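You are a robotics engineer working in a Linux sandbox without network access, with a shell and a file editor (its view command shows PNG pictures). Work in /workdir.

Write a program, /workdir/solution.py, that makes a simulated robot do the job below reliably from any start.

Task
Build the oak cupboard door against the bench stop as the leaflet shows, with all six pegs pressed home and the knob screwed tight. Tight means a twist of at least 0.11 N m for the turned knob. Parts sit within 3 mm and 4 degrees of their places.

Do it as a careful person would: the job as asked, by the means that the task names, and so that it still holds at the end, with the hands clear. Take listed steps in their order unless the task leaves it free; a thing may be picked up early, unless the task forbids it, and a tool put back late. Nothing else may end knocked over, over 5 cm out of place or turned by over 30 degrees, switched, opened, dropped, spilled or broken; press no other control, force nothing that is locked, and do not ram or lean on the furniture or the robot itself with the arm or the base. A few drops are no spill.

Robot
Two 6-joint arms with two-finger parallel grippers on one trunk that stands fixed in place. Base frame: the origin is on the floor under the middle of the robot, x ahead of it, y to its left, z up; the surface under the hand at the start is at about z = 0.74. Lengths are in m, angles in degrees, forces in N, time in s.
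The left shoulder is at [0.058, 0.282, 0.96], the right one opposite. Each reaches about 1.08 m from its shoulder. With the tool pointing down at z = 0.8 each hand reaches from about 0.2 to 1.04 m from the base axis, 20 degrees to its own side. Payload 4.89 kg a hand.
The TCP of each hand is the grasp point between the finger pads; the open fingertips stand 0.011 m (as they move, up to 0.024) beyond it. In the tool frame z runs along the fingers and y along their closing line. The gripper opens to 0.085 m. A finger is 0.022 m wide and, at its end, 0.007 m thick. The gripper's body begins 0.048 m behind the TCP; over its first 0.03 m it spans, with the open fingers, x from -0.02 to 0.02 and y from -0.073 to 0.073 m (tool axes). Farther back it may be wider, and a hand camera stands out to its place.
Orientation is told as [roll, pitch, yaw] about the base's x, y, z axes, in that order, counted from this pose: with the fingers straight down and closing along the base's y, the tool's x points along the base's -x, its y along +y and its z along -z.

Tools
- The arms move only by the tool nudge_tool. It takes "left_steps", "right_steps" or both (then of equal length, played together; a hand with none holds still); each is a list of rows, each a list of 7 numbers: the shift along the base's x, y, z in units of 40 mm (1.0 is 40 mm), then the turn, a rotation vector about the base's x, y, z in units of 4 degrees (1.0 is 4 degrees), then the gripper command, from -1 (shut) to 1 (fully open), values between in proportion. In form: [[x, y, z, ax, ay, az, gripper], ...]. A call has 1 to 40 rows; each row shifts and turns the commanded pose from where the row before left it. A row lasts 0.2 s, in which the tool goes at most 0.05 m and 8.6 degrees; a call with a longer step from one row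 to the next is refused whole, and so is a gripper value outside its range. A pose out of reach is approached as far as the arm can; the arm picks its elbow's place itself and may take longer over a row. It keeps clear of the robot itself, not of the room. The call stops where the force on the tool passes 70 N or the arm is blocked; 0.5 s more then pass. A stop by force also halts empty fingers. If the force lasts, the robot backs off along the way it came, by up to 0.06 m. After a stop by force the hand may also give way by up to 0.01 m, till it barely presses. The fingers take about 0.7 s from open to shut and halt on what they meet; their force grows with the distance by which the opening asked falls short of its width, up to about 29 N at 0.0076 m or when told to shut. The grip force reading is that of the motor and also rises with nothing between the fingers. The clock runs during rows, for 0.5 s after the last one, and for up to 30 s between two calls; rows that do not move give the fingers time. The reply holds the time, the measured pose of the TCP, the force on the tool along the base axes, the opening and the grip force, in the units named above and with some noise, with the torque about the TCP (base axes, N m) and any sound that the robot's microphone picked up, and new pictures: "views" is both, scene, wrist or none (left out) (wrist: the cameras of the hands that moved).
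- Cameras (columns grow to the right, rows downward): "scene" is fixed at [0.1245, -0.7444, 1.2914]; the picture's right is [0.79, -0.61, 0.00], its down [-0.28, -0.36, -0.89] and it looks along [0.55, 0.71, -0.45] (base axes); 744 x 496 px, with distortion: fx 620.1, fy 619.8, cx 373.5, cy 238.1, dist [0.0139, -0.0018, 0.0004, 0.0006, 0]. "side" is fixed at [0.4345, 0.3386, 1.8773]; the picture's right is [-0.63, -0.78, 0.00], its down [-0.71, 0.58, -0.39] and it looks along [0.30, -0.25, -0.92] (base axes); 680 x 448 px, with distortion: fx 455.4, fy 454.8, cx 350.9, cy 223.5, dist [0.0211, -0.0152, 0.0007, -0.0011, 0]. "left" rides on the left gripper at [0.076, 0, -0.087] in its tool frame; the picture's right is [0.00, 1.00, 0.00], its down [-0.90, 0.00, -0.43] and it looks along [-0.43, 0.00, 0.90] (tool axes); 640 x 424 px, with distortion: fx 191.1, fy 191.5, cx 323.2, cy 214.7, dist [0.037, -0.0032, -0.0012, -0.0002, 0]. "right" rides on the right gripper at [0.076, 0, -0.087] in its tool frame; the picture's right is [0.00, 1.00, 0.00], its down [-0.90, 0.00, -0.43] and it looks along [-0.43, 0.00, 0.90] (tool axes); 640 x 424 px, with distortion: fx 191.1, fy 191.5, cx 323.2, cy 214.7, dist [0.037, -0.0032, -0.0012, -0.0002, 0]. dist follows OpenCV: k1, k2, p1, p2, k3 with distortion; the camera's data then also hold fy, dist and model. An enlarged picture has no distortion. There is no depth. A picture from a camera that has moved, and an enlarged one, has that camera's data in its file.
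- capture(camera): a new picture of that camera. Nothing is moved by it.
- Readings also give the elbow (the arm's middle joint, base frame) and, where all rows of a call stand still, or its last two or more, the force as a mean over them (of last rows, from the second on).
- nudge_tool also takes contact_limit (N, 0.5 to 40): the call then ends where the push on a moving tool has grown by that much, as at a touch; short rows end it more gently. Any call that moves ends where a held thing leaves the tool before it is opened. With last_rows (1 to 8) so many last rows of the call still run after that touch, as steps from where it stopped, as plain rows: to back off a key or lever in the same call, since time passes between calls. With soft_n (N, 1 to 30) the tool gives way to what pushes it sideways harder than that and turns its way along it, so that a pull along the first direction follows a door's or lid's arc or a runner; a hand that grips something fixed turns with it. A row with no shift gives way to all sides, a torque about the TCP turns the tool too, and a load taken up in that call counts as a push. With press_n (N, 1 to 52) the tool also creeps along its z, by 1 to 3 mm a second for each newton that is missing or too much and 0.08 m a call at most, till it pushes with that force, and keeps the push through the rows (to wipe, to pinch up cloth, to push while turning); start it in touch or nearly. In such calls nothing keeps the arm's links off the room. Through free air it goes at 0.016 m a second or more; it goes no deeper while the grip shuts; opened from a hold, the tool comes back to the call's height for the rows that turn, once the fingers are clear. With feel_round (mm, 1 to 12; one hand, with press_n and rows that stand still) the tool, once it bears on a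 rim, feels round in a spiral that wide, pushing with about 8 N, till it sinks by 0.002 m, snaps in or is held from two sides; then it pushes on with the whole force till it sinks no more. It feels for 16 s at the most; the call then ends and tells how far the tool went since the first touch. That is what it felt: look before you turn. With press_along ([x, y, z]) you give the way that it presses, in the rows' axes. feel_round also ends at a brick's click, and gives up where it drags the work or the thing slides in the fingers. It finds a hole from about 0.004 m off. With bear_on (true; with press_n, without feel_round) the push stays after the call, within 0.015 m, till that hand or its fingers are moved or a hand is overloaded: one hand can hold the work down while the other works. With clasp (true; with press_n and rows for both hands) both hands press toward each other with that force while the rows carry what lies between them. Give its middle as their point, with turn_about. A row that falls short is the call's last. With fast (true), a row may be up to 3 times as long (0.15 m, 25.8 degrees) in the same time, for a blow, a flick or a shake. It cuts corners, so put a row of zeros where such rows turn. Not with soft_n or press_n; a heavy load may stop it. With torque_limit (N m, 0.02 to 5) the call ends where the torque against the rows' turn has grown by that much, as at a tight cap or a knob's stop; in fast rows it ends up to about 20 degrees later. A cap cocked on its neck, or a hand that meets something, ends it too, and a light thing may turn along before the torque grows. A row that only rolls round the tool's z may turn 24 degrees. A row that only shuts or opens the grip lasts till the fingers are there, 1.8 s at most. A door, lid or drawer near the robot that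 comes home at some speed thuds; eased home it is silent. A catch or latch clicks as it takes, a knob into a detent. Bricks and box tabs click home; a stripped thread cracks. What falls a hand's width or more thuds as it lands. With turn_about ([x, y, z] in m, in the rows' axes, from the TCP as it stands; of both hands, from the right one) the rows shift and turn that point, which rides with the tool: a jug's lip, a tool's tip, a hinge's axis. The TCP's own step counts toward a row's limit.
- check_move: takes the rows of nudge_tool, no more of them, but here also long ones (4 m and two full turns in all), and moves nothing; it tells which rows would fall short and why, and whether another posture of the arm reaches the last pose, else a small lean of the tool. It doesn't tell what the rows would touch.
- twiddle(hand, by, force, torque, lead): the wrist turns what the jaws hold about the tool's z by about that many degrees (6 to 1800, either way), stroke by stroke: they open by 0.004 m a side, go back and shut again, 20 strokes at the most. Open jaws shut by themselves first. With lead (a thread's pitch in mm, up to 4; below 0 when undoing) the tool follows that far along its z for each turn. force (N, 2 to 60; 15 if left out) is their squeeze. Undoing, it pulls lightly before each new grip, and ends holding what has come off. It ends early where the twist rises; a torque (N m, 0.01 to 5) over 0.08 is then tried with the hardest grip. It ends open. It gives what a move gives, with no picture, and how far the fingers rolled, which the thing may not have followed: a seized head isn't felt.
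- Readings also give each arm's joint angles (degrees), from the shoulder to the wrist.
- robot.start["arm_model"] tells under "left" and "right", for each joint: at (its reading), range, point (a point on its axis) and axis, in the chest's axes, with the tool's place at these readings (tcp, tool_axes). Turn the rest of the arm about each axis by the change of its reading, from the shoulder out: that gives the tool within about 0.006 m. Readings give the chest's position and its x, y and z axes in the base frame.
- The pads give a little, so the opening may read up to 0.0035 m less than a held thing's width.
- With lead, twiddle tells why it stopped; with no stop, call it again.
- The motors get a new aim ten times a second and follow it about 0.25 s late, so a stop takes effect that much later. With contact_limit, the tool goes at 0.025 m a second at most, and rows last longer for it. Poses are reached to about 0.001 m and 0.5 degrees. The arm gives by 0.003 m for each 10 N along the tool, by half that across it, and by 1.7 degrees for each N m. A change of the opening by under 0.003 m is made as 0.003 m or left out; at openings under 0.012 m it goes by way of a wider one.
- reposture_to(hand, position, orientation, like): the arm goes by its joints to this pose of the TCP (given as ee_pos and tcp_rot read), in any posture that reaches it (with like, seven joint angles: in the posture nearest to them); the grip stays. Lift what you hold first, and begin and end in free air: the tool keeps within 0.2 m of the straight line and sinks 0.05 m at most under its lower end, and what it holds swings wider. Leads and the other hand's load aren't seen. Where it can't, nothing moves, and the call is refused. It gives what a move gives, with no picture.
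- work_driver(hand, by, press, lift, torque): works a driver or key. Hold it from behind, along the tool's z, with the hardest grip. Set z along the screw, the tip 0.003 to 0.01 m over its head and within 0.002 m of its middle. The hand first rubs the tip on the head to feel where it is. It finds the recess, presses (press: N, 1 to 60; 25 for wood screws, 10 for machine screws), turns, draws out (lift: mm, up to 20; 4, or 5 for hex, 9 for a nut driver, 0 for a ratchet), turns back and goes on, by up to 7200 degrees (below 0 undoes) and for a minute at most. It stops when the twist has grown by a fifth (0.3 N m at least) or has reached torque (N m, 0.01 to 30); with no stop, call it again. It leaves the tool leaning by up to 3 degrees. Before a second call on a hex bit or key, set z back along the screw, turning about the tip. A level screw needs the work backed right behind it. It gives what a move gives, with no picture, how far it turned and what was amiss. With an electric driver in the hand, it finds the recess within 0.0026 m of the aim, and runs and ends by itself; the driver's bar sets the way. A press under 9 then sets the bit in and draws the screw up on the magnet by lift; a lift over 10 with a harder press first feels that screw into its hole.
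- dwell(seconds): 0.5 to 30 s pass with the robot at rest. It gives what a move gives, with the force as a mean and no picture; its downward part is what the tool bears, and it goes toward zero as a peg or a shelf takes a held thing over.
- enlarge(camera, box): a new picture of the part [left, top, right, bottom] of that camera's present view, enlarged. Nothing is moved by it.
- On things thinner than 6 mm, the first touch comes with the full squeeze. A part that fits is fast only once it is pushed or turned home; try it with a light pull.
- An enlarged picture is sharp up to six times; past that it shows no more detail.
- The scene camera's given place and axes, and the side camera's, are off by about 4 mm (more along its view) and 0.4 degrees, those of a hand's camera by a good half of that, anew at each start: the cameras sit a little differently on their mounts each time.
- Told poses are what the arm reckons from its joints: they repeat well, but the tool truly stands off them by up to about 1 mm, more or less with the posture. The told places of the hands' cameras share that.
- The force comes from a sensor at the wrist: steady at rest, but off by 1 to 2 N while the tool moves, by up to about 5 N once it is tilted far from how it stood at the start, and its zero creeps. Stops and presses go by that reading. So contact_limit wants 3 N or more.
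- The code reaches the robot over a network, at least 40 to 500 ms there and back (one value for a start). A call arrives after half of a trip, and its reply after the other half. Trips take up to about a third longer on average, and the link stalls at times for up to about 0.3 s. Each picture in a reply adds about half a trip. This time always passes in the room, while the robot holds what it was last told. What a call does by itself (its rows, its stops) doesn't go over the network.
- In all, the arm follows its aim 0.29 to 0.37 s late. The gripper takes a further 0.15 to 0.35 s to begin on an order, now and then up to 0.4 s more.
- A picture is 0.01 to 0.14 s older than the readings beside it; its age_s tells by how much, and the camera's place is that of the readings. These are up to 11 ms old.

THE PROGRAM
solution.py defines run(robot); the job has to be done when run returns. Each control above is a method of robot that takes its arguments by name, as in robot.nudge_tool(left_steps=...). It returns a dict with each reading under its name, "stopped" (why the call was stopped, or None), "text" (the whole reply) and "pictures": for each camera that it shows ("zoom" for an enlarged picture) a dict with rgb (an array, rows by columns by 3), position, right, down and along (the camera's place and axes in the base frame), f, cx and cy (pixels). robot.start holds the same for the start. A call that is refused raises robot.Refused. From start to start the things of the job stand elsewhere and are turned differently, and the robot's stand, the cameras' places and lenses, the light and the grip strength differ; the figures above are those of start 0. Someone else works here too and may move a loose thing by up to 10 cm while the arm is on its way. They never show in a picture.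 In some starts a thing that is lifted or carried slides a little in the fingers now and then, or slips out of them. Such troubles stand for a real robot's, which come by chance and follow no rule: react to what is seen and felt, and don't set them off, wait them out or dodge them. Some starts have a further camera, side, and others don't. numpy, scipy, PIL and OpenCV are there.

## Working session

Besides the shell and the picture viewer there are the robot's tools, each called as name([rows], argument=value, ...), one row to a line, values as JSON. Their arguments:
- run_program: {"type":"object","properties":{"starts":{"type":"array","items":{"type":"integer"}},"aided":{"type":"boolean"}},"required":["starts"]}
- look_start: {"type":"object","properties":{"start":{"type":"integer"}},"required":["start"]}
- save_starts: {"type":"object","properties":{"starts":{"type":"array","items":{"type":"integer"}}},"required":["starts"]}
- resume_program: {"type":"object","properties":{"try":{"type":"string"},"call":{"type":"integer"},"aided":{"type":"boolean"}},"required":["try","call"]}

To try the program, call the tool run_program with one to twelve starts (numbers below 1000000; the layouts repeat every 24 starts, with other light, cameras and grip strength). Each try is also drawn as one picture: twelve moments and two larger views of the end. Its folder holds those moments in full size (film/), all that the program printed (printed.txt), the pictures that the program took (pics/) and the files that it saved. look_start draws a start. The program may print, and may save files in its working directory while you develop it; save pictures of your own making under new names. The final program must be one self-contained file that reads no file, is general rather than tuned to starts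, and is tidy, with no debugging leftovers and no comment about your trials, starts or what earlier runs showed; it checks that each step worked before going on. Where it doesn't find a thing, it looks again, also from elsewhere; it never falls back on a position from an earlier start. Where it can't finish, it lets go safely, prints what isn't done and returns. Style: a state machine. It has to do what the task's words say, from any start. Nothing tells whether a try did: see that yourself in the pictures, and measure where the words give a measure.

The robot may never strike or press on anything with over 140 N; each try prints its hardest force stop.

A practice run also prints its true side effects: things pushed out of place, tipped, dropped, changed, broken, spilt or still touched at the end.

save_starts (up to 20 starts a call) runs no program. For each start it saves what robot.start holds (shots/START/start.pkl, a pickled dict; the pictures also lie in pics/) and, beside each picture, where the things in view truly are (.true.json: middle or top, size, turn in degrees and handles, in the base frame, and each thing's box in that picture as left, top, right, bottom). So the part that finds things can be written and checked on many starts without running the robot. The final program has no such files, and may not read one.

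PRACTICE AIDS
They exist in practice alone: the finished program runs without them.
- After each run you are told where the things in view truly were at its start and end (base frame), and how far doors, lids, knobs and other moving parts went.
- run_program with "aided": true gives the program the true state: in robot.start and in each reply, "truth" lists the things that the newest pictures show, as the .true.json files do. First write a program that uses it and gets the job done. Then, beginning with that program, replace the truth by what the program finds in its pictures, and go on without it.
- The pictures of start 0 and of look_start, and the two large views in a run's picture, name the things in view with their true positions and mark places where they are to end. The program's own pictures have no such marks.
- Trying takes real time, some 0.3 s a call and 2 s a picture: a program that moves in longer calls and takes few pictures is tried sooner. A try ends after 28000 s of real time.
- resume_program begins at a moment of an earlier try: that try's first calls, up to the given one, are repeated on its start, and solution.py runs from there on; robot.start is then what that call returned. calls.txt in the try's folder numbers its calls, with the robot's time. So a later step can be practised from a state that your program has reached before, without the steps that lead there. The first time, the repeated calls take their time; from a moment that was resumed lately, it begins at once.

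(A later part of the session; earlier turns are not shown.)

View /tmp/lasts.png

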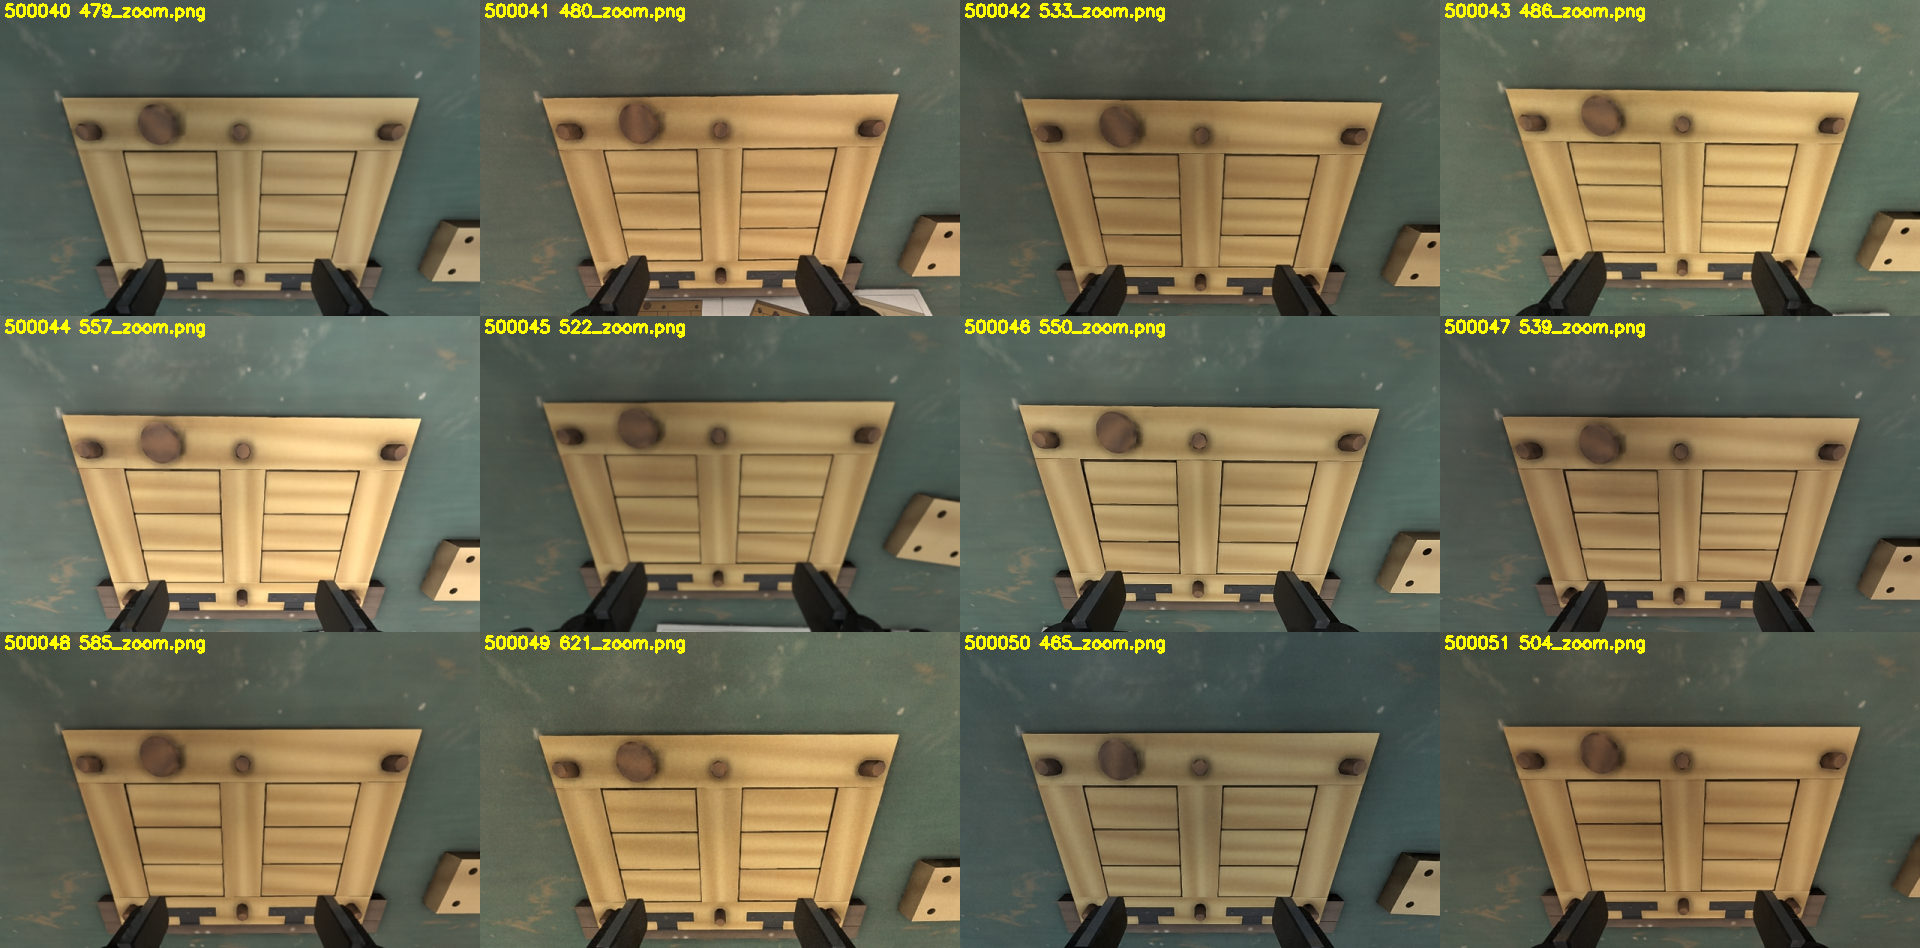

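run_program(starts=[500052,500053,500054,500055,500056,500057,500058,500059,500060,500061,500062,500063])

```text
start 500052: the program ran to its end; ended at 1188 s after 454 calls; force stops 0; side effects: none; picture: runs/043_start500052/film.png
truly, at the start (base frame, m): closing stile middle [0.635, 0.09, 0.755], turned 93.0 degrees; end rail middle [0.662, 0.293, 0.75], turned -88.0 degrees; middle rail middle [0.779, -0.021, 0.75], turned 171.0 degrees; end rail middle [0.821, 0.489, 0.75], turned 110.0 degrees; tongued board middle [0.617, -0.224, 0.75], turned -71.0 degrees; tongued board middle [0.724, -0.546, 0.75], turned -124.0 degrees; tongued board middle [0.714, -0.236, 0.75], turned -101.0 degrees; tongued board middle [0.65, -0.374, 0.75], turned -87.0 degrees; tongued board middle [0.807, -0.217, 0.75], turned 82.0 degrees; tongued board middle [0.757, -0.402, 0.75], turned -98.0 degrees; joint peg middle [0.701, 0.382, 0.747], turned -105.0 degrees; joint peg middle [0.829, 0.29, 0.762], turned -90.0 degrees; joint peg middle [0.833, 0.175, 0.747], turned -109.0 degrees; joint peg middle [1.03, 0.372, 0.747], turned -40.0 degrees; joint peg middle [0.908, 0.34, 0.747], turned -89.0 degrees; joint peg middle [0.91, 0.189, 0.747], turned -106.0 degrees
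truly, at the end (base frame, m): closing stile middle [0.719, 0.0, 0.755], turned 90.0 degrees; end rail middle [0.8, 0.125, 0.75], turned -90.0 degrees; middle rail middle [0.8, 0.0, 0.75], turned 90.0 degrees; end rail middle [0.8, -0.125, 0.75], turned 90.0 degrees; tongued board middle [0.84, -0.063, 0.75], turned -90.0 degrees; tongued board middle [0.76, 0.062, 0.75], turned -90.0 degrees; tongued board middle [0.84, 0.062, 0.75], turned -90.0 degrees; tongued board middle [0.8, 0.062, 0.75], turned -90.0 degrees; tongued board middle [0.8, -0.063, 0.75], turned 90.0 degrees; tongued board middle [0.76, -0.062, 0.75], turned -90.0 degrees; joint peg middle [0.724, 0.0, 0.76], turned -99.0 degrees; joint peg middle [0.876, 0.124, 0.76], turned -90.0 degrees; joint peg middle [0.876, -0.001, 0.76], turned -143.0 degrees; joint peg middle [0.876, -0.126, 0.76], turned 100.0 degrees; joint peg middle [0.724, 0.125, 0.76], turned -172.0 degrees; joint peg middle [0.724, -0.125, 0.76], turned -122.0 degrees
The door is built.

start 500053: the program ran to its end; ended at 1027 s after 462 calls; force stops 0; side effects: none; picture: runs/043_start500053/film.png
truly, at the start (base frame, m): closing stile middle [0.647, -0.137, 0.755], turned -172.0 degrees; end rail middle [0.63, 0.02, 0.75], turned -24.0 degrees; middle rail middle [0.635, 0.165, 0.75], turned -90.0 degrees; end rail middle [0.623, 0.29, 0.75], turned -1.0 degrees; tongued board middle [0.57, -0.266, 0.75], turned 164.0 degrees; tongued board middle [0.567, -0.419, 0.75], turned -126.0 degrees; tongued board middle [0.665, -0.288, 0.75], turned -89.0 degrees; tongued board middle [0.68, -0.465, 0.75], turned -102.0 degrees; tongued board middle [0.746, -0.253, 0.75], turned -121.0 degrees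; tongued board middle [0.777, -0.504, 0.75], turned -118.0 degrees; joint peg middle [0.687, 0.318, 0.747], turned -13.0 degrees; joint peg middle [0.731, 0.265, 0.747], turned -90.0 degrees; joint peg middle [0.716, 0.05, 0.747], turned 109.0 degrees; joint peg middle [0.827, 0.297, 0.762], turned -84.0 degrees; joint peg middle [0.831, 0.252, 0.762], turned -84.0 degrees; joint peg middle [0.821, 0.179, 0.747], turned -105.0 degrees
truly, at the end (base frame, m): closing stile middle [0.669, -0.051, 0.755], turned 90.0 degrees; end rail middle [0.75, 0.075, 0.75], turned -90.0 degrees; middle rail middle [0.75, -0.05, 0.75], turned -90.0 degrees; end rail middle [0.75, -0.175, 0.75], turned 90.0 degrees; tongued board middle [0.789, -0.113, 0.75], turned 90.0 degrees; tongued board middle [0.75, 0.012, 0.75], turned -90.0 degrees; tongued board middle [0.79, 0.012, 0.75], turned -90.0 degrees; tongued board middle [0.709, -0.113, 0.75], turned -90.0 degrees; tongued board middle [0.749, -0.113, 0.75], turned -90.0 degrees; tongued board middle [0.71, 0.012, 0.75], turned -90.0 degrees; joint peg middle [0.674, -0.051, 0.76], turned 40.0 degrees; joint peg middle [0.674, 0.074, 0.76], turned -80.0 degrees; joint peg middle [0.826, -0.175, 0.76], turned 82.0 degrees; joint peg middle [0.826, 0.075, 0.76], turned -84.0 degrees; joint peg middle [0.826, -0.05, 0.76], turned -84.0 degrees; joint peg middle [0.674, -0.176, 0.76], turned -34.0 degrees
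the rails in the hinge stile: the rail is not where it was
The door is built.

start 500054: the program ran to its end; ended at 1264 s after 518 calls; force stops 0; side effects: none; picture: runs/043_start500054/film.png
truly, at the start (base frame, m): closing stile middle [0.661, -0.017, 0.755], turned 103.0 degrees; end rail middle [0.662, 0.24, 0.75], turned -81.0 degrees; middle rail middle [0.685, 0.165, 0.75], turned -90.0 degrees; end rail middle [0.704, 0.363, 0.75], turned 121.0 degrees; tongued board middle [0.636, -0.26, 0.75], turned -91.0 degrees; tongued board middle [0.589, -0.437, 0.75], turned 97.0 degrees; tongued board middle [0.735, -0.341, 0.75], turned 87.0 degrees; tongued board middle [0.676, -0.507, 0.75], turned 106.0 degrees; tongued board middle [0.772, -0.214, 0.75], turned -83.0 degrees; tongued board middle [0.925, -0.486, 0.75], turned 168.0 degrees; joint peg middle [0.845, 0.36, 0.747], turned 117.0 degrees; joint peg middle [0.79, 0.228, 0.747], turned -107.0 degrees; joint peg middle [0.782, 0.094, 0.747], turned 90.0 degrees; joint peg middle [0.98, 0.354, 0.747], turned -111.0 degrees; joint peg middle [1.044, 0.253, 0.747], turned 162.0 degrees; joint peg middle [0.983, 0.106, 0.747], turned -48.0 degrees
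truly, at the end (base frame, m): closing stile middle [0.719, -0.049, 0.755], turned 90.0 degrees; end rail middle [0.8, 0.075, 0.75], turned -90.0 degrees; middle rail middle [0.8, -0.05, 0.75], turned -90.0 degrees; end rail middle [0.8, -0.175, 0.75], turned 90.0 degrees; tongued board middle [0.839, -0.112, 0.75], turned -90.0 degrees; tongued board middle [0.799, 0.013, 0.75], turned 90.0 degrees; tongued board middle [0.799, -0.112, 0.75], turned 90.0 degrees; tongued board middle [0.759, -0.112, 0.75], turned 90.0 degrees; tongued board middle [0.84, 0.013, 0.75], turned -90.0 degrees; tongued board middle [0.759, 0.013, 0.75], turned 90.0 degrees; joint peg middle [0.724, -0.049, 0.76], turned 126.0 degrees; joint peg middle [0.724, -0.174, 0.76], turned 180.0 degrees; joint peg middle [0.876, -0.05, 0.76], turned 151.0 degrees; joint peg middle [0.876, 0.075, 0.76], turned -115.0 degrees; joint peg middle [0.724, 0.076, 0.76], turned 62.0 degrees; joint peg middle [0.876, -0.175, 0.76], turned 179.0 degrees
the boards in their grooves: the board is not where it was
The door is built.

start 500055: the program ran to its end; ended at 1192 s after 479 calls; force stops 0; side effects: none; picture: runs/043_start500055/film.png
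truly, at the start (base frame, m): closing stile middle [0.656, 0.108, 0.755], turned 137.0 degrees; end rail middle [0.619, 0.334, 0.75], turned -94.0 degrees; middle rail middle [0.635, 0.265, 0.75], turned -90.0 degrees; end rail middle [0.783, 0.543, 0.75], turned 130.0 degrees; tongued board middle [0.532, -0.112, 0.75], turned -82.0 degrees; tongued board middle [0.577, -0.273, 0.75], turned 8.0 degrees; tongued board middle [0.618, -0.134, 0.75], turned -100.0 degrees; tongued board middle [0.678, -0.256, 0.75], turned -102.0 degrees; tongued board middle [0.729, -0.125, 0.75], turned -28.0 degrees; tongued board middle [0.88, -0.252, 0.75], turned -104.0 degrees; joint peg middle [0.681, 0.437, 0.747], turned 10.0 degrees; joint peg middle [0.743, 0.365, 0.747], turned 84.0 degrees; joint peg middle [0.787, 0.311, 0.762], turned -90.0 degrees; joint peg middle [1.008, 0.377, 0.747], turned 87.0 degrees; joint peg middle [0.9, 0.351, 0.747], turned 146.0 degrees; joint peg middle [0.815, 0.248, 0.747], turned 39.0 degrees
truly, at the end (base frame, m): closing stile middle [0.669, 0.049, 0.755], turned 90.0 degrees; end rail middle [0.75, 0.174, 0.75], turned -90.0 degrees; middle rail middle [0.75, 0.049, 0.75], turned -90.0 degrees; end rail middle [0.75, -0.076, 0.75], turned 90.0 degrees; tongued board middle [0.79, 0.112, 0.75], turned -90.0 degrees; tongued board middle [0.751, -0.013, 0.75], turned -90.0 degrees; tongued board middle [0.791, -0.013, 0.75], turned -90.0 degrees; tongued board middle [0.711, -0.013, 0.75], turned -90.0 degrees; tongued board middle [0.75, 0.112, 0.75], turned -90.0 degrees; tongued board middle [0.71, 0.112, 0.75], turned -90.0 degrees; joint peg middle [0.674, 0.049, 0.76], turned 20.0 degrees; joint peg middle [0.826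, -0.075, 0.76], turned 80.0 degrees; joint peg middle [0.826, 0.05, 0.76], turned -90.0 degrees; joint peg middle [0.674, 0.174, 0.76], turned 84.0 degrees; joint peg middle [0.826, 0.175, 0.76], turned 160.0 degrees; joint peg middle [0.674, -0.076, 0.76], turned 22.0 degrees
The door is built.

start 500056: the program ran to its end; ended at 1008 s after 417 calls; force stops 0; side effects: none; picture: runs/043_start500056/film.png
truly, at the start (base frame, m): closing stile middle [0.614, -0.033, 0.755], turned 64.0 degrees; end rail middle [0.592, 0.29, 0.75], turned -82.0 degrees; middle rail middle [0.62, 0.154, 0.75], turned -96.0 degrees; end rail middle [0.634, 0.498, 0.75], turned -128.0 degrees; tongued board middle [0.522, -0.241, 0.75], turned 25.0 degrees; tongued board middle [0.532, -0.423, 0.75], turned -67.0 degrees; tongued board middle [0.609, -0.269, 0.75], turned -91.0 degrees; tongued board middle [0.63, -0.44, 0.75], turned -98.0 degrees; tongued board middle [0.741, -0.225, 0.75], turned -168.0 degrees; tongued board middle [0.865, -0.407, 0.75], turned 19.0 degrees; joint peg middle [0.823, 0.373, 0.747], turned -74.0 degrees; joint peg middle [0.729, 0.29, 0.762], turned -90.0 degrees; joint peg middle [0.804, 0.186, 0.747], turned -27.0 degrees; joint peg middle [0.778, 0.419, 0.747], turned 100.0 degrees; joint peg middle [0.908, 0.268, 0.747], turned -72.0 degrees; joint peg middle [0.957, 0.234, 0.747], turned -96.0 degrees
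truly, at the end (base frame, m): closing stile middle [0.619, 0.001, 0.755], turned 90.0 degrees; end rail middle [0.7, 0.126, 0.75], turned -90.0 degrees; middle rail middle [0.7, 0.001, 0.75], turned -90.0 degrees; end rail middle [0.7, -0.124, 0.75], turned 90.0 degrees; tongued board middle [0.74, -0.062, 0.75], turned -90.0 degrees; tongued board middle [0.66, -0.061, 0.75], turned -90.0 degrees; tongued board middle [0.7, -0.062, 0.75], turned -90.0 degrees; tongued board middle [0.7, 0.063, 0.75], turned -90.0 degrees; tongued board middle [0.74, 0.063, 0.75], turned 90.0 degrees; tongued board middle [0.66, 0.064, 0.75], turned -90.0 degrees; joint peg middle [0.624, 0.001, 0.76], turned -80.0 degrees; joint peg middle [0.776, 0.001, 0.76], turned -90.0 degrees; joint peg middle [0.624, -0.124, 0.76], turned -123.0 degrees; joint peg middle [0.776, -0.124, 0.76], turned 100.0 degrees; joint peg middle [0.776, 0.126, 0.76], turned -100.0 degrees; joint peg middle [0.624, 0.126, 0.76], turned -81.0 degrees
The door is built.

start 500057: the program ran to its end; ended at 1185 s after 480 calls; force stops 0; side effects: none; picture: runs/043_start500057/film.png
truly, at the start (base frame, m): closing stile middle [0.709, 0.089, 0.755], turned 104.0 degrees; end rail middle [0.789, 0.566, 0.75], turned 65.0 degrees; middle rail middle [0.618, 0.332, 0.75], turned -112.0 degrees; end rail middle [0.633, 0.517, 0.75], turned 174.0 degrees; tongued board middle [0.593, -0.1, 0.75], turned -108.0 degrees; tongued board middle [0.537, -0.218, 0.75], turned -89.0 degrees; tongued board middle [0.681, -0.122, 0.75], turned -82.0 degrees; tongued board middle [0.634, -0.301, 0.75], turned -101.0 degrees; tongued board middle [0.837, -0.175, 0.75], turned -90.0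 degrees; tongued board middle [0.749, -0.293, 0.75], turned -66.0 degrees; joint peg middle [0.885, 0.38, 0.747], turned 6.0 degrees; joint peg middle [0.744, 0.35, 0.747], turned -86.0 degrees; joint peg middle [0.764, 0.274, 0.747], turned -66.0 degrees; joint peg middle [0.972, 0.398, 0.747], turned -140.0 degrees; joint peg middle [0.896, 0.434, 0.747], turned 146.0 degrees; joint peg middle [0.946, 0.34, 0.747], turned 122.0 degrees
truly, at the end (base frame, m): closing stile middle [0.669, 0.1, 0.755], turned 90.0 degrees; end rail middle [0.75, -0.025, 0.75], turned 90.0 degrees; middle rail middle [0.75, 0.101, 0.75], turned -90.0 degrees; end rail middle [0.75, 0.225, 0.75], turned -90.0 degrees; tongued board middle [0.79, 0.163, 0.75], turned -90.0 degrees; tongued board middle [0.751, 0.038, 0.75], turned -90.0 degrees; tongued board middle [0.791, 0.038, 0.75], turned -90.0 degrees; tongued board middle [0.711, 0.038, 0.75], turned -90.0 degrees; tongued board middle [0.75, 0.163, 0.75], turned -90.0 degrees; tongued board middle [0.71, 0.163, 0.75], turned -90.0 degrees; joint peg middle [0.826, -0.024, 0.76], turned 81.0 degrees; joint peg middle [0.674, 0.225, 0.76], turned -98.0 degrees; joint peg middle [0.826, 0.101, 0.76], turned -136.0 degrees; joint peg middle [0.826, 0.226, 0.76], turned -148.0 degrees; joint peg middle [0.674, -0.025, 0.76], turned 108.0 degrees; joint peg middle [0.674, 0.1, 0.76], turned 116.0 degrees
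The door is built.

start 500058: the program ran to its end; ended at 1283 s after 556 calls; force stops 0; side effects: none; picture: runs/043_start500058/film.png
truly, at the start (base frame, m): closing stile middle [0.702, 0.143, 0.755], turned -157.0 degrees; end rail middle [1.04, 0.417, 0.75], turned -169.0 degrees; middle rail middle [0.713, 0.286, 0.75], turned -83.0 degrees; end rail middle [0.754, 0.532, 0.75], turned -79.0 degrees; tongued board middle [0.626, -0.091, 0.75], turned 55.0 degrees; tongued board middle [0.595, -0.314, 0.75], turned 99.0 degrees; tongued board middle [0.826, -0.229, 0.75], turned -4.0 degrees; tongued board middle [0.698, -0.336, 0.75], turned 84.0 degrees; tongued board middle [0.748, -0.029, 0.75], turned -89.0 degrees; tongued board middle [0.914, -0.345, 0.75], turned 33.0 degrees; joint peg middle [0.838, 0.404, 0.762], turned -92.0 degrees; joint peg middle [0.743, 0.387, 0.747], turned 72.0 degrees; joint peg middle [0.936, 0.167, 0.747], turned -114.0 degrees; joint peg middle [0.88, 0.402, 0.762], turned -92.0 degrees; joint peg middle [0.878, 0.357, 0.762], turned -92.0 degrees; joint peg middle [0.859, 0.253, 0.747], turned -163.0 degrees
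truly, at the end (base frame, m): closing stile middle [0.719, 0.05, 0.755], turned 90.0 degrees; end rail middle [0.8, -0.075, 0.75], turned 90.0 degrees; middle rail middle [0.8, 0.05, 0.75], turned -90.0 degrees; end rail middle [0.8, 0.175, 0.75], turned -90.0 degrees; tongued board middle [0.841, -0.012, 0.75], turned 90.0 degrees; tongued board middle [0.8, -0.013, 0.75], turned 90.0 degrees; tongued board middle [0.8, 0.112, 0.75], turned -90.0 degrees; tongued board middle [0.76, -0.013, 0.75], turned 90.0 degrees; tongued board middle [0.84, 0.113, 0.75], turned -90.0 degrees; tongued board middle [0.76, 0.112, 0.75], turned -90.0 degrees; joint peg middle [0.876, 0.176, 0.76], turned -101.0 degrees; joint peg middle [0.876, -0.074, 0.76], turned 101.0 degrees; joint peg middle [0.724, -0.075, 0.76], turned 173.0 degrees; joint peg middle [0.724, 0.05, 0.76], turned -105.0 degrees; joint peg middle [0.876, 0.051, 0.76], turned -92.0 degrees; joint peg middle [0.724, 0.175, 0.76], turned -172.0 degrees
the rails in the hinge stile: the rail was pushed aside and has to be looked for
the rails in the hinge stile: the rail was pushed aside and has to be looked for
the rails in the hinge stile: stopped in row 19 (left hand): the held thing left the tool; the commanded pose is now the measured one
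the pegs in the closing stile: the peg was pushed aside and has to be looked for
The door is built.

start 500059: the program ran to its end; ended at 1138 s after 518 calls; force stops 0; side effects: none; picture: runs/043_start500059/film.png
truly, at the start (base frame, m): closing stile middle [0.554, -0.11, 0.755], turned 94.0 degrees; end rail middle [0.63, 0.223, 0.75], turned 53.0 degrees; middle rail middle [0.604, 0.087, 0.75], turned -83.0 degrees; end rail middle [0.66, -0.118, 0.75], turned 158.0 degrees; tongued board middle [0.583, -0.32, 0.75], turned -86.0 degrees; tongued board middle [0.576, -0.443, 0.75], turned 27.0 degrees; tongued board middle [0.652, -0.274, 0.75], turned -92.0 degrees; tongued board middle [0.675, -0.528, 0.75], turned -82.0 degrees; tongued board middle [0.823, -0.34, 0.75], turned 175.0 degrees; tongued board middle [0.827, -0.495, 0.75], turned -65.0 degrees; joint peg middle [0.845, 0.327, 0.747], turned -129.0 degrees; joint peg middle [0.747, 0.196, 0.747], turned 87.0 degrees; joint peg middle [0.779, 0.09, 0.747], turned -86.0 degrees; joint peg middle [0.941, 0.272, 0.747], turned 167.0 degrees; joint peg middle [0.935, 0.188, 0.747], turned -101.0 degrees; joint peg middle [0.862, 0.115, 0.747], turned -14.0 degrees
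truly, at the end (base frame, m): closing stile middle [0.669, -0.101, 0.755], turned 90.0 degrees; end rail middle [0.75, 0.024, 0.75], turned -90.0 degrees; middle rail middle [0.75, -0.101, 0.75], turned -90.0 degrees; end rail middle [0.75, -0.226, 0.75], turned 90.0 degrees; tongued board middle [0.79, -0.164, 0.75], turned -90.0 degrees; tongued board middle [0.75, -0.038, 0.75], turned -90.0 degrees; tongued board middle [0.79, -0.039, 0.75], turned -90.0 degrees; tongued board middle [0.71, -0.163, 0.75], turned -90.0 degrees; tongued board middle [0.75, -0.163, 0.75], turned 90.0 degrees; tongued board middle [0.71, -0.038, 0.75], turned -90.0 degrees; joint peg middle [0.826, -0.226, 0.76], turned 178.0 degrees; joint peg middle [0.674, 0.024, 0.76], turned 61.0 degrees; joint peg middle [0.826, -0.101, 0.76], turned -139.0 degrees; joint peg middle [0.826, 0.024, 0.76], turned 63.0 degrees; joint peg middle [0.674, -0.101, 0.76], turned -132.0 degrees; joint peg middle [0.674, -0.226, 0.76], turned 78.0 degrees
the rails in the hinge stile: the board is not where it was
The door is built.

start 500060: the program ran to its end; ended at 1083 s after 454 calls; force stops 0; side effects: none; picture: runs/043_start500060/film.png
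truly, at the start (base frame, m): closing stile middle [0.576, 0.005, 0.755], turned 67.0 degrees; end rail middle [0.632, 0.225, 0.75], turned -91.0 degrees; middle rail middle [0.731, -0.028, 0.75], turned -166.0 degrees; end rail middle [0.631, 0.366, 0.75], turned 136.0 degrees; tongued board middle [0.603, -0.216, 0.75], turned -85.0 degrees; tongued board middle [0.576, -0.351, 0.75], turned -173.0 degrees; tongued board middle [0.665, -0.29, 0.75], turned -89.0 degrees; tongued board middle [0.64, -0.473, 0.75], turned -76.0 degrees; tongued board middle [0.736, -0.196, 0.75], turned 72.0 degrees; tongued board middle [0.745, -0.408, 0.75], turned -106.0 degrees; joint peg middle [0.831, 0.349, 0.747], turned 98.0 degrees; joint peg middle [0.749, 0.265, 0.747], turned 97.0 degrees; joint peg middle [0.755, 0.128, 0.747], turned -86.0 degrees; joint peg middle [0.925, 0.225, 0.747], turned -91.0 degrees; joint peg middle [0.821, 0.24, 0.762], turned -90.0 degrees; joint peg middle [0.861, 0.233, 0.747], turned 85.0 degrees
truly, at the end (base frame, m): closing stile middle [0.669, -0.049, 0.755], turned 90.0 degrees; end rail middle [0.75, 0.075, 0.75], turned -90.0 degrees; middle rail middle [0.75, -0.05, 0.75], turned 90.0 degrees; end rail middle [0.75, -0.175, 0.75], turned 90.0 degrees; tongued board middle [0.79, -0.113, 0.75], turned -90.0 degrees; tongued board middle [0.75, 0.012, 0.75], turned 90.0 degrees; tongued board middle [0.79, 0.013, 0.75], turned -90.0 degrees; tongued board middle [0.71, 0.012, 0.75], turned -90.0 degrees; tongued board middle [0.75, -0.113, 0.75], turned 90.0 degrees; tongued board middle [0.71, -0.113, 0.75], turned -90.0 degrees; joint peg middle [0.674, -0.049, 0.76], turned 99.0 degrees; joint peg middle [0.674, 0.076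, 0.76], turned 94.0 degrees; joint peg middle [0.826, -0.175, 0.76], turned 120.0 degrees; joint peg middle [0.826, 0.075, 0.76], turned -120.0 degrees; joint peg middle [0.826, -0.05, 0.76], turned -90.0 degrees; joint peg middle [0.674, -0.174, 0.76], turned 84.0 degrees
The door is built.

start 500061: the program ran to its end; ended at 1112 s after 444 calls; force stops 0; side effects: none; picture: runs/043_start500061/film.png
truly, at the start (base frame, m): closing stile middle [0.561, 0.007, 0.755], turned 100.0 degrees; end rail middle [0.646, 0.252, 0.75], turned -89.0 degrees; middle rail middle [0.691, 0.015, 0.75], turned 4.0 degrees; end rail middle [0.757, 0.417, 0.75], turned -138.0 degrees; tongued board middle [0.573, -0.307, 0.75], turned 53.0 degrees; tongued board middle [0.565, -0.42, 0.75], turned 5.0 degrees; tongued board middle [0.675, -0.192, 0.75], turned -74.0 degrees; tongued board middle [0.667, -0.462, 0.75], turned -70.0 degrees; tongued board middle [0.88, -0.323, 0.75], turned -102.0 degrees; tongued board middle [0.882, -0.461, 0.75], turned -68.0 degrees; joint peg middle [0.774, 0.277, 0.762], turned -87.0 degrees; joint peg middle [0.662, 0.174, 0.747], turned -64.0 degrees; joint peg middle [0.754, 0.127, 0.747], turned 135.0 degrees; joint peg middle [0.656, 0.314, 0.747], turned -174.0 degrees; joint peg middle [0.895, 0.106, 0.747], turned -107.0 degrees; joint peg middle [0.89, 0.056, 0.747], turned -172.0 degrees
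truly, at the end (base frame, m): closing stile middle [0.669, -0.051, 0.755], turned 90.0 degrees; end rail middle [0.75, 0.074, 0.75], turned -90.0 degrees; middle rail middle [0.75, -0.051, 0.75], turned 90.0 degrees; end rail middle [0.75, -0.176, 0.75], turned 90.0 degrees; tongued board middle [0.791, 0.012, 0.75], turned 90.0 degrees; tongued board middle [0.751, 0.011, 0.75], turned -90.0 degrees; tongued board middle [0.791, -0.114, 0.75], turned -90.0 degrees; tongued board middle [0.711, -0.114, 0.75], turned -90.0 degrees; tongued board middle [0.751, -0.114, 0.75], turned -90.0 degrees; tongued board middle [0.711, 0.011, 0.75], turned -90.0 degrees; joint peg middle [0.826, -0.051, 0.76], turned -87.0 degrees; joint peg middle [0.826, -0.176, 0.76], turned -171.0 degrees; joint peg middle [0.674, -0.051, 0.76], turned 99.0 degrees; joint peg middle [0.826, 0.074, 0.76], turned 180.0 degrees; joint peg middle [0.674, 0.074, 0.76], turned -103.0 degrees; joint peg middle [0.674, -0.176, 0.76], turned -156.0 degrees
The door is built.

start 500062: the program ran to its end; ended at 1373 s after 675 calls; force stops 0; side effects: none; picture: runs/043_start500062/film.png
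truly, at the start (base frame, m): closing stile middle [0.445, -0.063, 0.755], turned 86.0 degrees; end rail middle [0.538, 0.216, 0.75], turned -109.0 degrees; middle rail middle [0.538, -0.052, 0.75], turned 12.0 degrees; end rail middle [0.649, 0.368, 0.75], turned 96.0 degrees; tongued board middle [0.585, -0.213, 0.75], turned -90.0 degrees; tongued board middle [0.456, -0.431, 0.75], turned 175.0 degrees; tongued board middle [0.513, -0.314, 0.75], turned -68.0 degrees; tongued board middle [0.588, -0.474, 0.75], turned -73.0 degrees; tongued board middle [0.642, -0.331, 0.75], turned -71.0 degrees; tongued board middle [0.823, -0.453, 0.75], turned -69.0 degrees; joint peg middle [0.679, 0.235, 0.762], turned -90.0 degrees; joint peg middle [0.679, 0.19, 0.762], turned -90.0 degrees; joint peg middle [0.666, -0.004, 0.747], turned 9.0 degrees; joint peg middle [0.833, 0.293, 0.747], turned 10.0 degrees; joint peg middle [0.831, 0.2, 0.747], turned 35.0 degrees; joint peg middle [0.665, 0.044, 0.747], turned -107.0 degrees
truly, at the end (base frame, m): closing stile middle [0.569, -0.101, 0.755], turned 90.0 degrees; end rail middle [0.65, 0.024, 0.75], turned -90.0 degrees; middle rail middle [0.65, -0.101, 0.75], turned 90.0 degrees; end rail middle [0.65, -0.226, 0.75], turned 90.0 degrees; tongued board middle [0.651, -0.039, 0.75], turned -90.0 degrees; tongued board middle [0.651, -0.164, 0.75], turned 90.0 degrees; tongued board middle [0.691, -0.164, 0.75], turned -90.0 degrees; tongued board middle [0.61, -0.164, 0.75], turned -90.0 degrees; tongued board middle [0.691, -0.039, 0.75], turned -90.0 degrees; tongued board middle [0.611, -0.039, 0.75], turned -90.0 degrees; joint peg middle [0.726, 0.024, 0.76], turned -91.0 degrees; joint peg middle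 [0.726, -0.101, 0.76], turned -91.0 degrees; joint peg middle [0.574, -0.101, 0.76], turned 40.0 degrees; joint peg middle [0.574, -0.226, 0.76], turned -1.0 degrees; joint peg middle [0.574, 0.024, 0.76], turned 39.0 degrees; joint peg middle [0.726, -0.226, 0.76], turned 152.0 degrees
the rails in the hinge stile: stopped in row 11 (left hand): the held thing left the tool; the commanded pose is now the measured one
the rails in the hinge stile: the board is not where it was
the knob screwed tight: the knob has slid in the fingers
the knob screwed tight: the knob was pushed aside and has to be looked for
the knob screwed tight: the knob was pushed aside and has to be looked for
the knob screwed tight: the knob was pushed aside and has to be looked for
the knob screwed tight: the knob was pushed aside and has to be looked for
the knob screwed tight: the knob was pushed aside and has to be looked for
the knob screwed tight: the knob was pushed aside and has to be looked for
the knob screwed tight: the knob was pushed aside and has to be looked for
the knob screwed tight: the knob was pushed aside and has to be looked for
Not done: the knob screwed tight; the door against the stop

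start 500063: the program ran to its end; ended at 1254 s after 484 calls; force stops 0; side effects: none; picture: runs/043_start500063/film.png
truly, at the start (base frame, m): closing stile middle [0.623, 0.008, 0.755], turned 91.0 degrees; end rail middle [0.803, 0.529, 0.75], turned -118.0 degrees; middle rail middle [0.738, 0.128, 0.75], turned 177.0 degrees; end rail middle [0.589, 0.28, 0.75], turned 167.0 degrees; tongued board middle [0.616, -0.221, 0.75], turned -28.0 degrees; tongued board middle [0.614, -0.339, 0.75], turned -43.0 degrees; tongued board middle [0.706, -0.108, 0.75], turned -75.0 degrees; tongued board middle [0.727, -0.298, 0.75], turned -99.0 degrees; tongued board middle [0.804, -0.155, 0.75], turned 148.0 degrees; tongued board middle [0.885, -0.367, 0.75], turned -134.0 degrees; joint peg middle [0.7, 0.296, 0.747], turned -133.0 degrees; joint peg middle [0.829, 0.34, 0.762], turned -90.0 degrees; joint peg middle [0.812, 0.195, 0.747], turned 108.0 degrees; joint peg middle [1.009, 0.329, 0.747], turned -81.0 degrees; joint peg middle [0.871, 0.34, 0.762], turned -90.0 degrees; joint peg middle [0.93, 0.276, 0.747], turned -17.0 degrees
truly, at the end (base frame, m): closing stile middle [0.719, 0.051, 0.755], turned 90.0 degrees; end rail middle [0.8, -0.074, 0.75], turned 90.0 degrees; middle rail middle [0.8, 0.051, 0.75], turned -90.0 degrees; end rail middle [0.8, 0.176, 0.75], turned -90.0 degrees; tongued board middle [0.84, -0.011, 0.75], turned -90.0 degrees; tongued board middle [0.76, -0.011, 0.75], turned -90.0 degrees; tongued board middle [0.8, 0.114, 0.75], turned -90.0 degrees; tongued board middle [0.8, -0.011, 0.75], turned -90.0 degrees; tongued board middle [0.84, 0.114, 0.75], turned 90.0 degrees; tongued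 board middle [0.76, 0.114, 0.75], turned -90.0 degrees; joint peg middle [0.724, 0.051, 0.76], turned -140.0 degrees; joint peg middle [0.876, 0.051, 0.76], turned -90.0 degrees; joint peg middle [0.876, -0.074, 0.76], turned 88.0 degrees; joint peg middle [0.724, -0.074, 0.76], turned -101.0 degrees; joint peg middle [0.876, 0.176, 0.76], turned -75.0 degrees; joint peg middle [0.724, 0.176, 0.76], turned 44.0 degrees
the boards in their grooves: stopped in row 9 (right hand): the held thing left the tool; the commanded pose is now the measured one
The door is built.
```

```bash
cd /workdir; ls runs/043_start500062/film; awk 'NR>=420' runs/043_start500062/calls.txt | awk '{printf "%s:%s:%s ", $1,$2,substr($4,1,3)}' | fold -w 200; echo; ls runs/043_start500062/pics/*.png | tail -110 | xargs -n1 basename | tr '\n' ' '
```

```text
00_0s.png
01_39s.png
02_93s.png
03_151s.png
04_212s.png
05_330s.png
06_455s.png
07_704s.png
08_823s.png
09_969s.png
10_1198s.png
11_1373s.png
420:781.8:nud 421:783.3:nud 422:788.0:nud 423:788.1:enl 424:788.3:enl 425:789.7:nud 426:790.8:nud 427:791.7:nud 428:793.1:nud 429:796.0:nud 430:797.8:nud 431:800.8:nud 432:802.5:nud 433:806.6:nud 434:
812.5:nud 435:812.6:enl 436:815.5:nud 437:816.8:nud 438:818.4:nud 439:822.9:nud 440:823.0:enl 441:823.2:enl 442:824.6:nud 443:825.6:nud 444:826.6:nud 445:828.4:nud 446:831.3:nud 447:833.1:nud 448:835.
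8:nud 449:837.5:nud 450:844.2:nud 451:844.2:enl 452:847.2:nud 453:848.5:nud 454:850.0:nud 455:852.2:nud 456:854.4:nud 457:855.7:nud 458:855.8:enl 459:859.1:nud 460:859.2:enl 461:862.1:nud 462:863.4:nu
d 463:864.9:nud 464:870.5:nud 465:870.6:enl 466:870.8:enl 467:872.1:nud 468:873.2:nud 469:874.2:nud 470:875.7:nud 471:878.7:nud 472:880.3:nud 473:883.2:nud 474:884.9:nud 475:890.5:nud 476:893.6:nud 47
7:893.7:enl 478:896.2:nud 479:897.8:nud 480:901.5:nud 481:901.6:enl 482:904.5:nud 483:907.3:nud 484:908.8:nud 485:911.9:nud 486:915.2:nud 487:915.3:enl 488:915.4:enl 489:917.6:nud 490:917.6:enl 491:91
7.8:enl 492:919.7:nud 493:919.8:enl 494:919.9:enl 495:922.9:nud 496:922.9:enl 497:923.1:enl 498:925.0:nud 499:925.1:enl 500:925.2:enl 501:927.4:nud 502:927.5:enl 503:927.6:enl 504:930.9:nud 505:958.3:
nud 506:960.2:nud 507:962.6:nud 508:963.7:nud 509:969.2:nud 510:972.3:nud 511:972.4:enl 512:972.5:enl 513:974.7:nud 514:974.8:enl 515:974.9:enl 516:976.9:nud 517:976.9:enl 518:977.0:enl 519:980.0:nud 
520:980.1:enl 521:980.2:enl 522:982.2:nud 523:982.2:enl 524:982.4:enl 525:984.5:nud 526:984.6:enl 527:984.7:enl 528:988.3:nud 529:1016.5:nud 530:1018.4:nud 531:1020.8:nud 532:1022.0:nud 533:1025.5:nud
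 534:1028.6:nud 535:1028.7:enl 536:1028.8:enl 537:1030.9:nud 538:1031.0:enl 539:1031.1:enl 540:1033.1:nud 541:1033.2:enl 542:1033.3:enl 543:1036.2:nud 544:1036.3:enl 545:1036.4:enl 546:1038.4:nud 547:
1038.5:enl 548:1038.6:enl 549:1040.8:nud 550:1040.8:enl 551:1041.0:enl 552:1044.5:nud 553:1072.0:nud 554:1074.5:nud 555:1078.4:nud 556:1081.9:nud 557:1082.0:enl 558:1082.1:enl 559:1084.3:nud 560:1084.
3:enl 561:1084.5:enl 562:1086.4:nud 563:1086.5:enl 564:1086.6:enl 565:1089.6:nud 566:1089.7:enl 567:1089.8:enl 568:1091.8:nud 569:1091.8:enl 570:1092.0:enl 571:1094.1:nud 572:1094.2:enl 573:1094.3:enl
 574:1097.5:nud 575:1124.3:nud 576:1126.2:nud 577:1128.6:nud 578:1129.8:nud 579:1133.3:nud 580:1136.8:nud 581:1136.9:enl 582:1137.0:enl 583:1139.1:nud 584:1139.2:enl 585:1139.3:enl 586:1141.3:nud 587:
1141.4:enl 588:1141.5:enl 589:1144.4:nud 590:1144.5:enl 591:1144.6:enl 592:1146.6:nud 593:1146.7:enl 594:1146.8:enl 595:1149.0:nud 596:1149.0:enl 597:1149.2:enl 598:1152.3:nud 599:1182.5:nud 600:1184.
4:nud 601:1186.8:nud 602:1187.9:nud 603:1192.2:nud 604:1195.5:nud 605:1195.6:enl 606:1195.7:enl 607:1197.9:nud 608:1198.0:enl 609:1198.1:enl 610:1200.0:nud 611:1200.1:enl 612:1200.2:enl 613:1203.2:nud
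 614:1203.2:enl 615:1203.4:enl 616:1205.3:nud 617:1205.4:enl 618:1205.5:enl 619:1207.7:nud 620:1207.8:enl 621:1207.9:enl 622:1211.2:nud 623:1241.0:nud 624:1242.9:nud 625:1245.3:nud 626:1246.4:nud 627:
1251.9:nud 628:1255.2:nud 629:1255.3:enl 630:1255.4:enl 631:1257.6:nud 632:1257.7:enl 633:1257.8:enl 634:1259.7:nud 635:1259.8:enl 636:1259.9:enl 637:1262.9:nud 638:1263.0:enl 639:1263.1:enl 640:1265.
0:nud 641:1265.1:enl 642:1265.2:enl 643:1267.4:nud 644:1267.5:enl 645:1267.6:enl 646:1271.0:nud 647:1302.4:nud 648:1304.3:nud 649:1306.7:nud 650:1307.8:nud 651:1313.4:nud 652:1316.5:nud 653:1316.6:enl
 654:1316.7:enl 655:1318.8:nud 656:1318.9:enl 657:1319.0:enl 658:1321.0:nud 659:1321.1:enl 660:1321.2:enl 661:1324.2:nud 662:1324.2:enl 663:1324.4:enl 664:1326.3:nud 665:1326.4:enl 666:1326.5:enl 667:
1328.7:nud 668:1328.8:enl 669:1328.9:enl 670:1332.4:nud 671:1362.6:nud 672:1364.5:nud 673:1366.9:nud 674:1368.0:nud 675:1373.4:nud 
465_zoom.png 467_zoom.png 473_zoom.png 474_zoom.png 485_zoom.png 491_zoom.png 492_zoom.png 502_zoom.png 509_zoom.png 511_zoom.png 517_zoom.png 518_zoom.png 529_zoom.png 533_zoom.png 539_zoom.png 540_zoom.png 543_zoom.png 544_zoom.png 546_zoom.png 547_zoom.png 549_zoom.png 550_zoom.png 552_zoom.png 553_zoom.png 555_zoom.png 556_zoom.png 565_zoom.png 566_zoom.png 568_zoom.png 569_zoom.png 571_zoom.png 572_zoom.png 574_zoom.png 575_zoom.png 577_zoom.png 578_zoom.png 580_zoom.png 581_zoom.png 590_zoom.png 591_zoom.png 593_zoom.png 594_zoom.png 596_zoom.png 597_zoom.png 599_zoom.png 600_zoom.png 602_zoom.png 603_zoom.png 605_zoom.png 606_zoom.png 613_zoom.png 614_zoom.png 616_zoom.png 617_zoom.png 619_zoom.png 620_zoom.png 622_zoom.png 623_zoom.png 625_zoom.png 626_zoom.png 628_zoom.png 629_zoom.png 638_zoom.png 639_zoom.png 641_zoom.png 642_zoom.png 644_zoom.png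 645_zoom.png 647_zoom.png 648_zoom.png 650_zoom.png 651_zoom.png 653_zoom.png 654_zoom.png 662_zoom.png 663_zoom.png 666_zoom.png 667_zoom.png 669_zoom.png 670_zoom.png 672_zoom.png 673_zoom.png 675_zoom.png 676_zoom.png 678_zoom.png 679_zoom.png 687_zoom.png 688_zoom.png 690_zoom.png 691_zoom.png 693_zoom.png 694_zoom.png 697_zoom.png 698_zoom.png 700_zoom.png 701_zoom.png 703_zoom.png 704_zoom.png 712_zoom.png 713_zoom.png 715_zoom.png 716_zoom.png 718_zoom.png 719_zoom.png 721_zoom.png 722_zoom.png 724_zoom.png 725_zoom.png 727_zoom.png 728_zoom.png 
```

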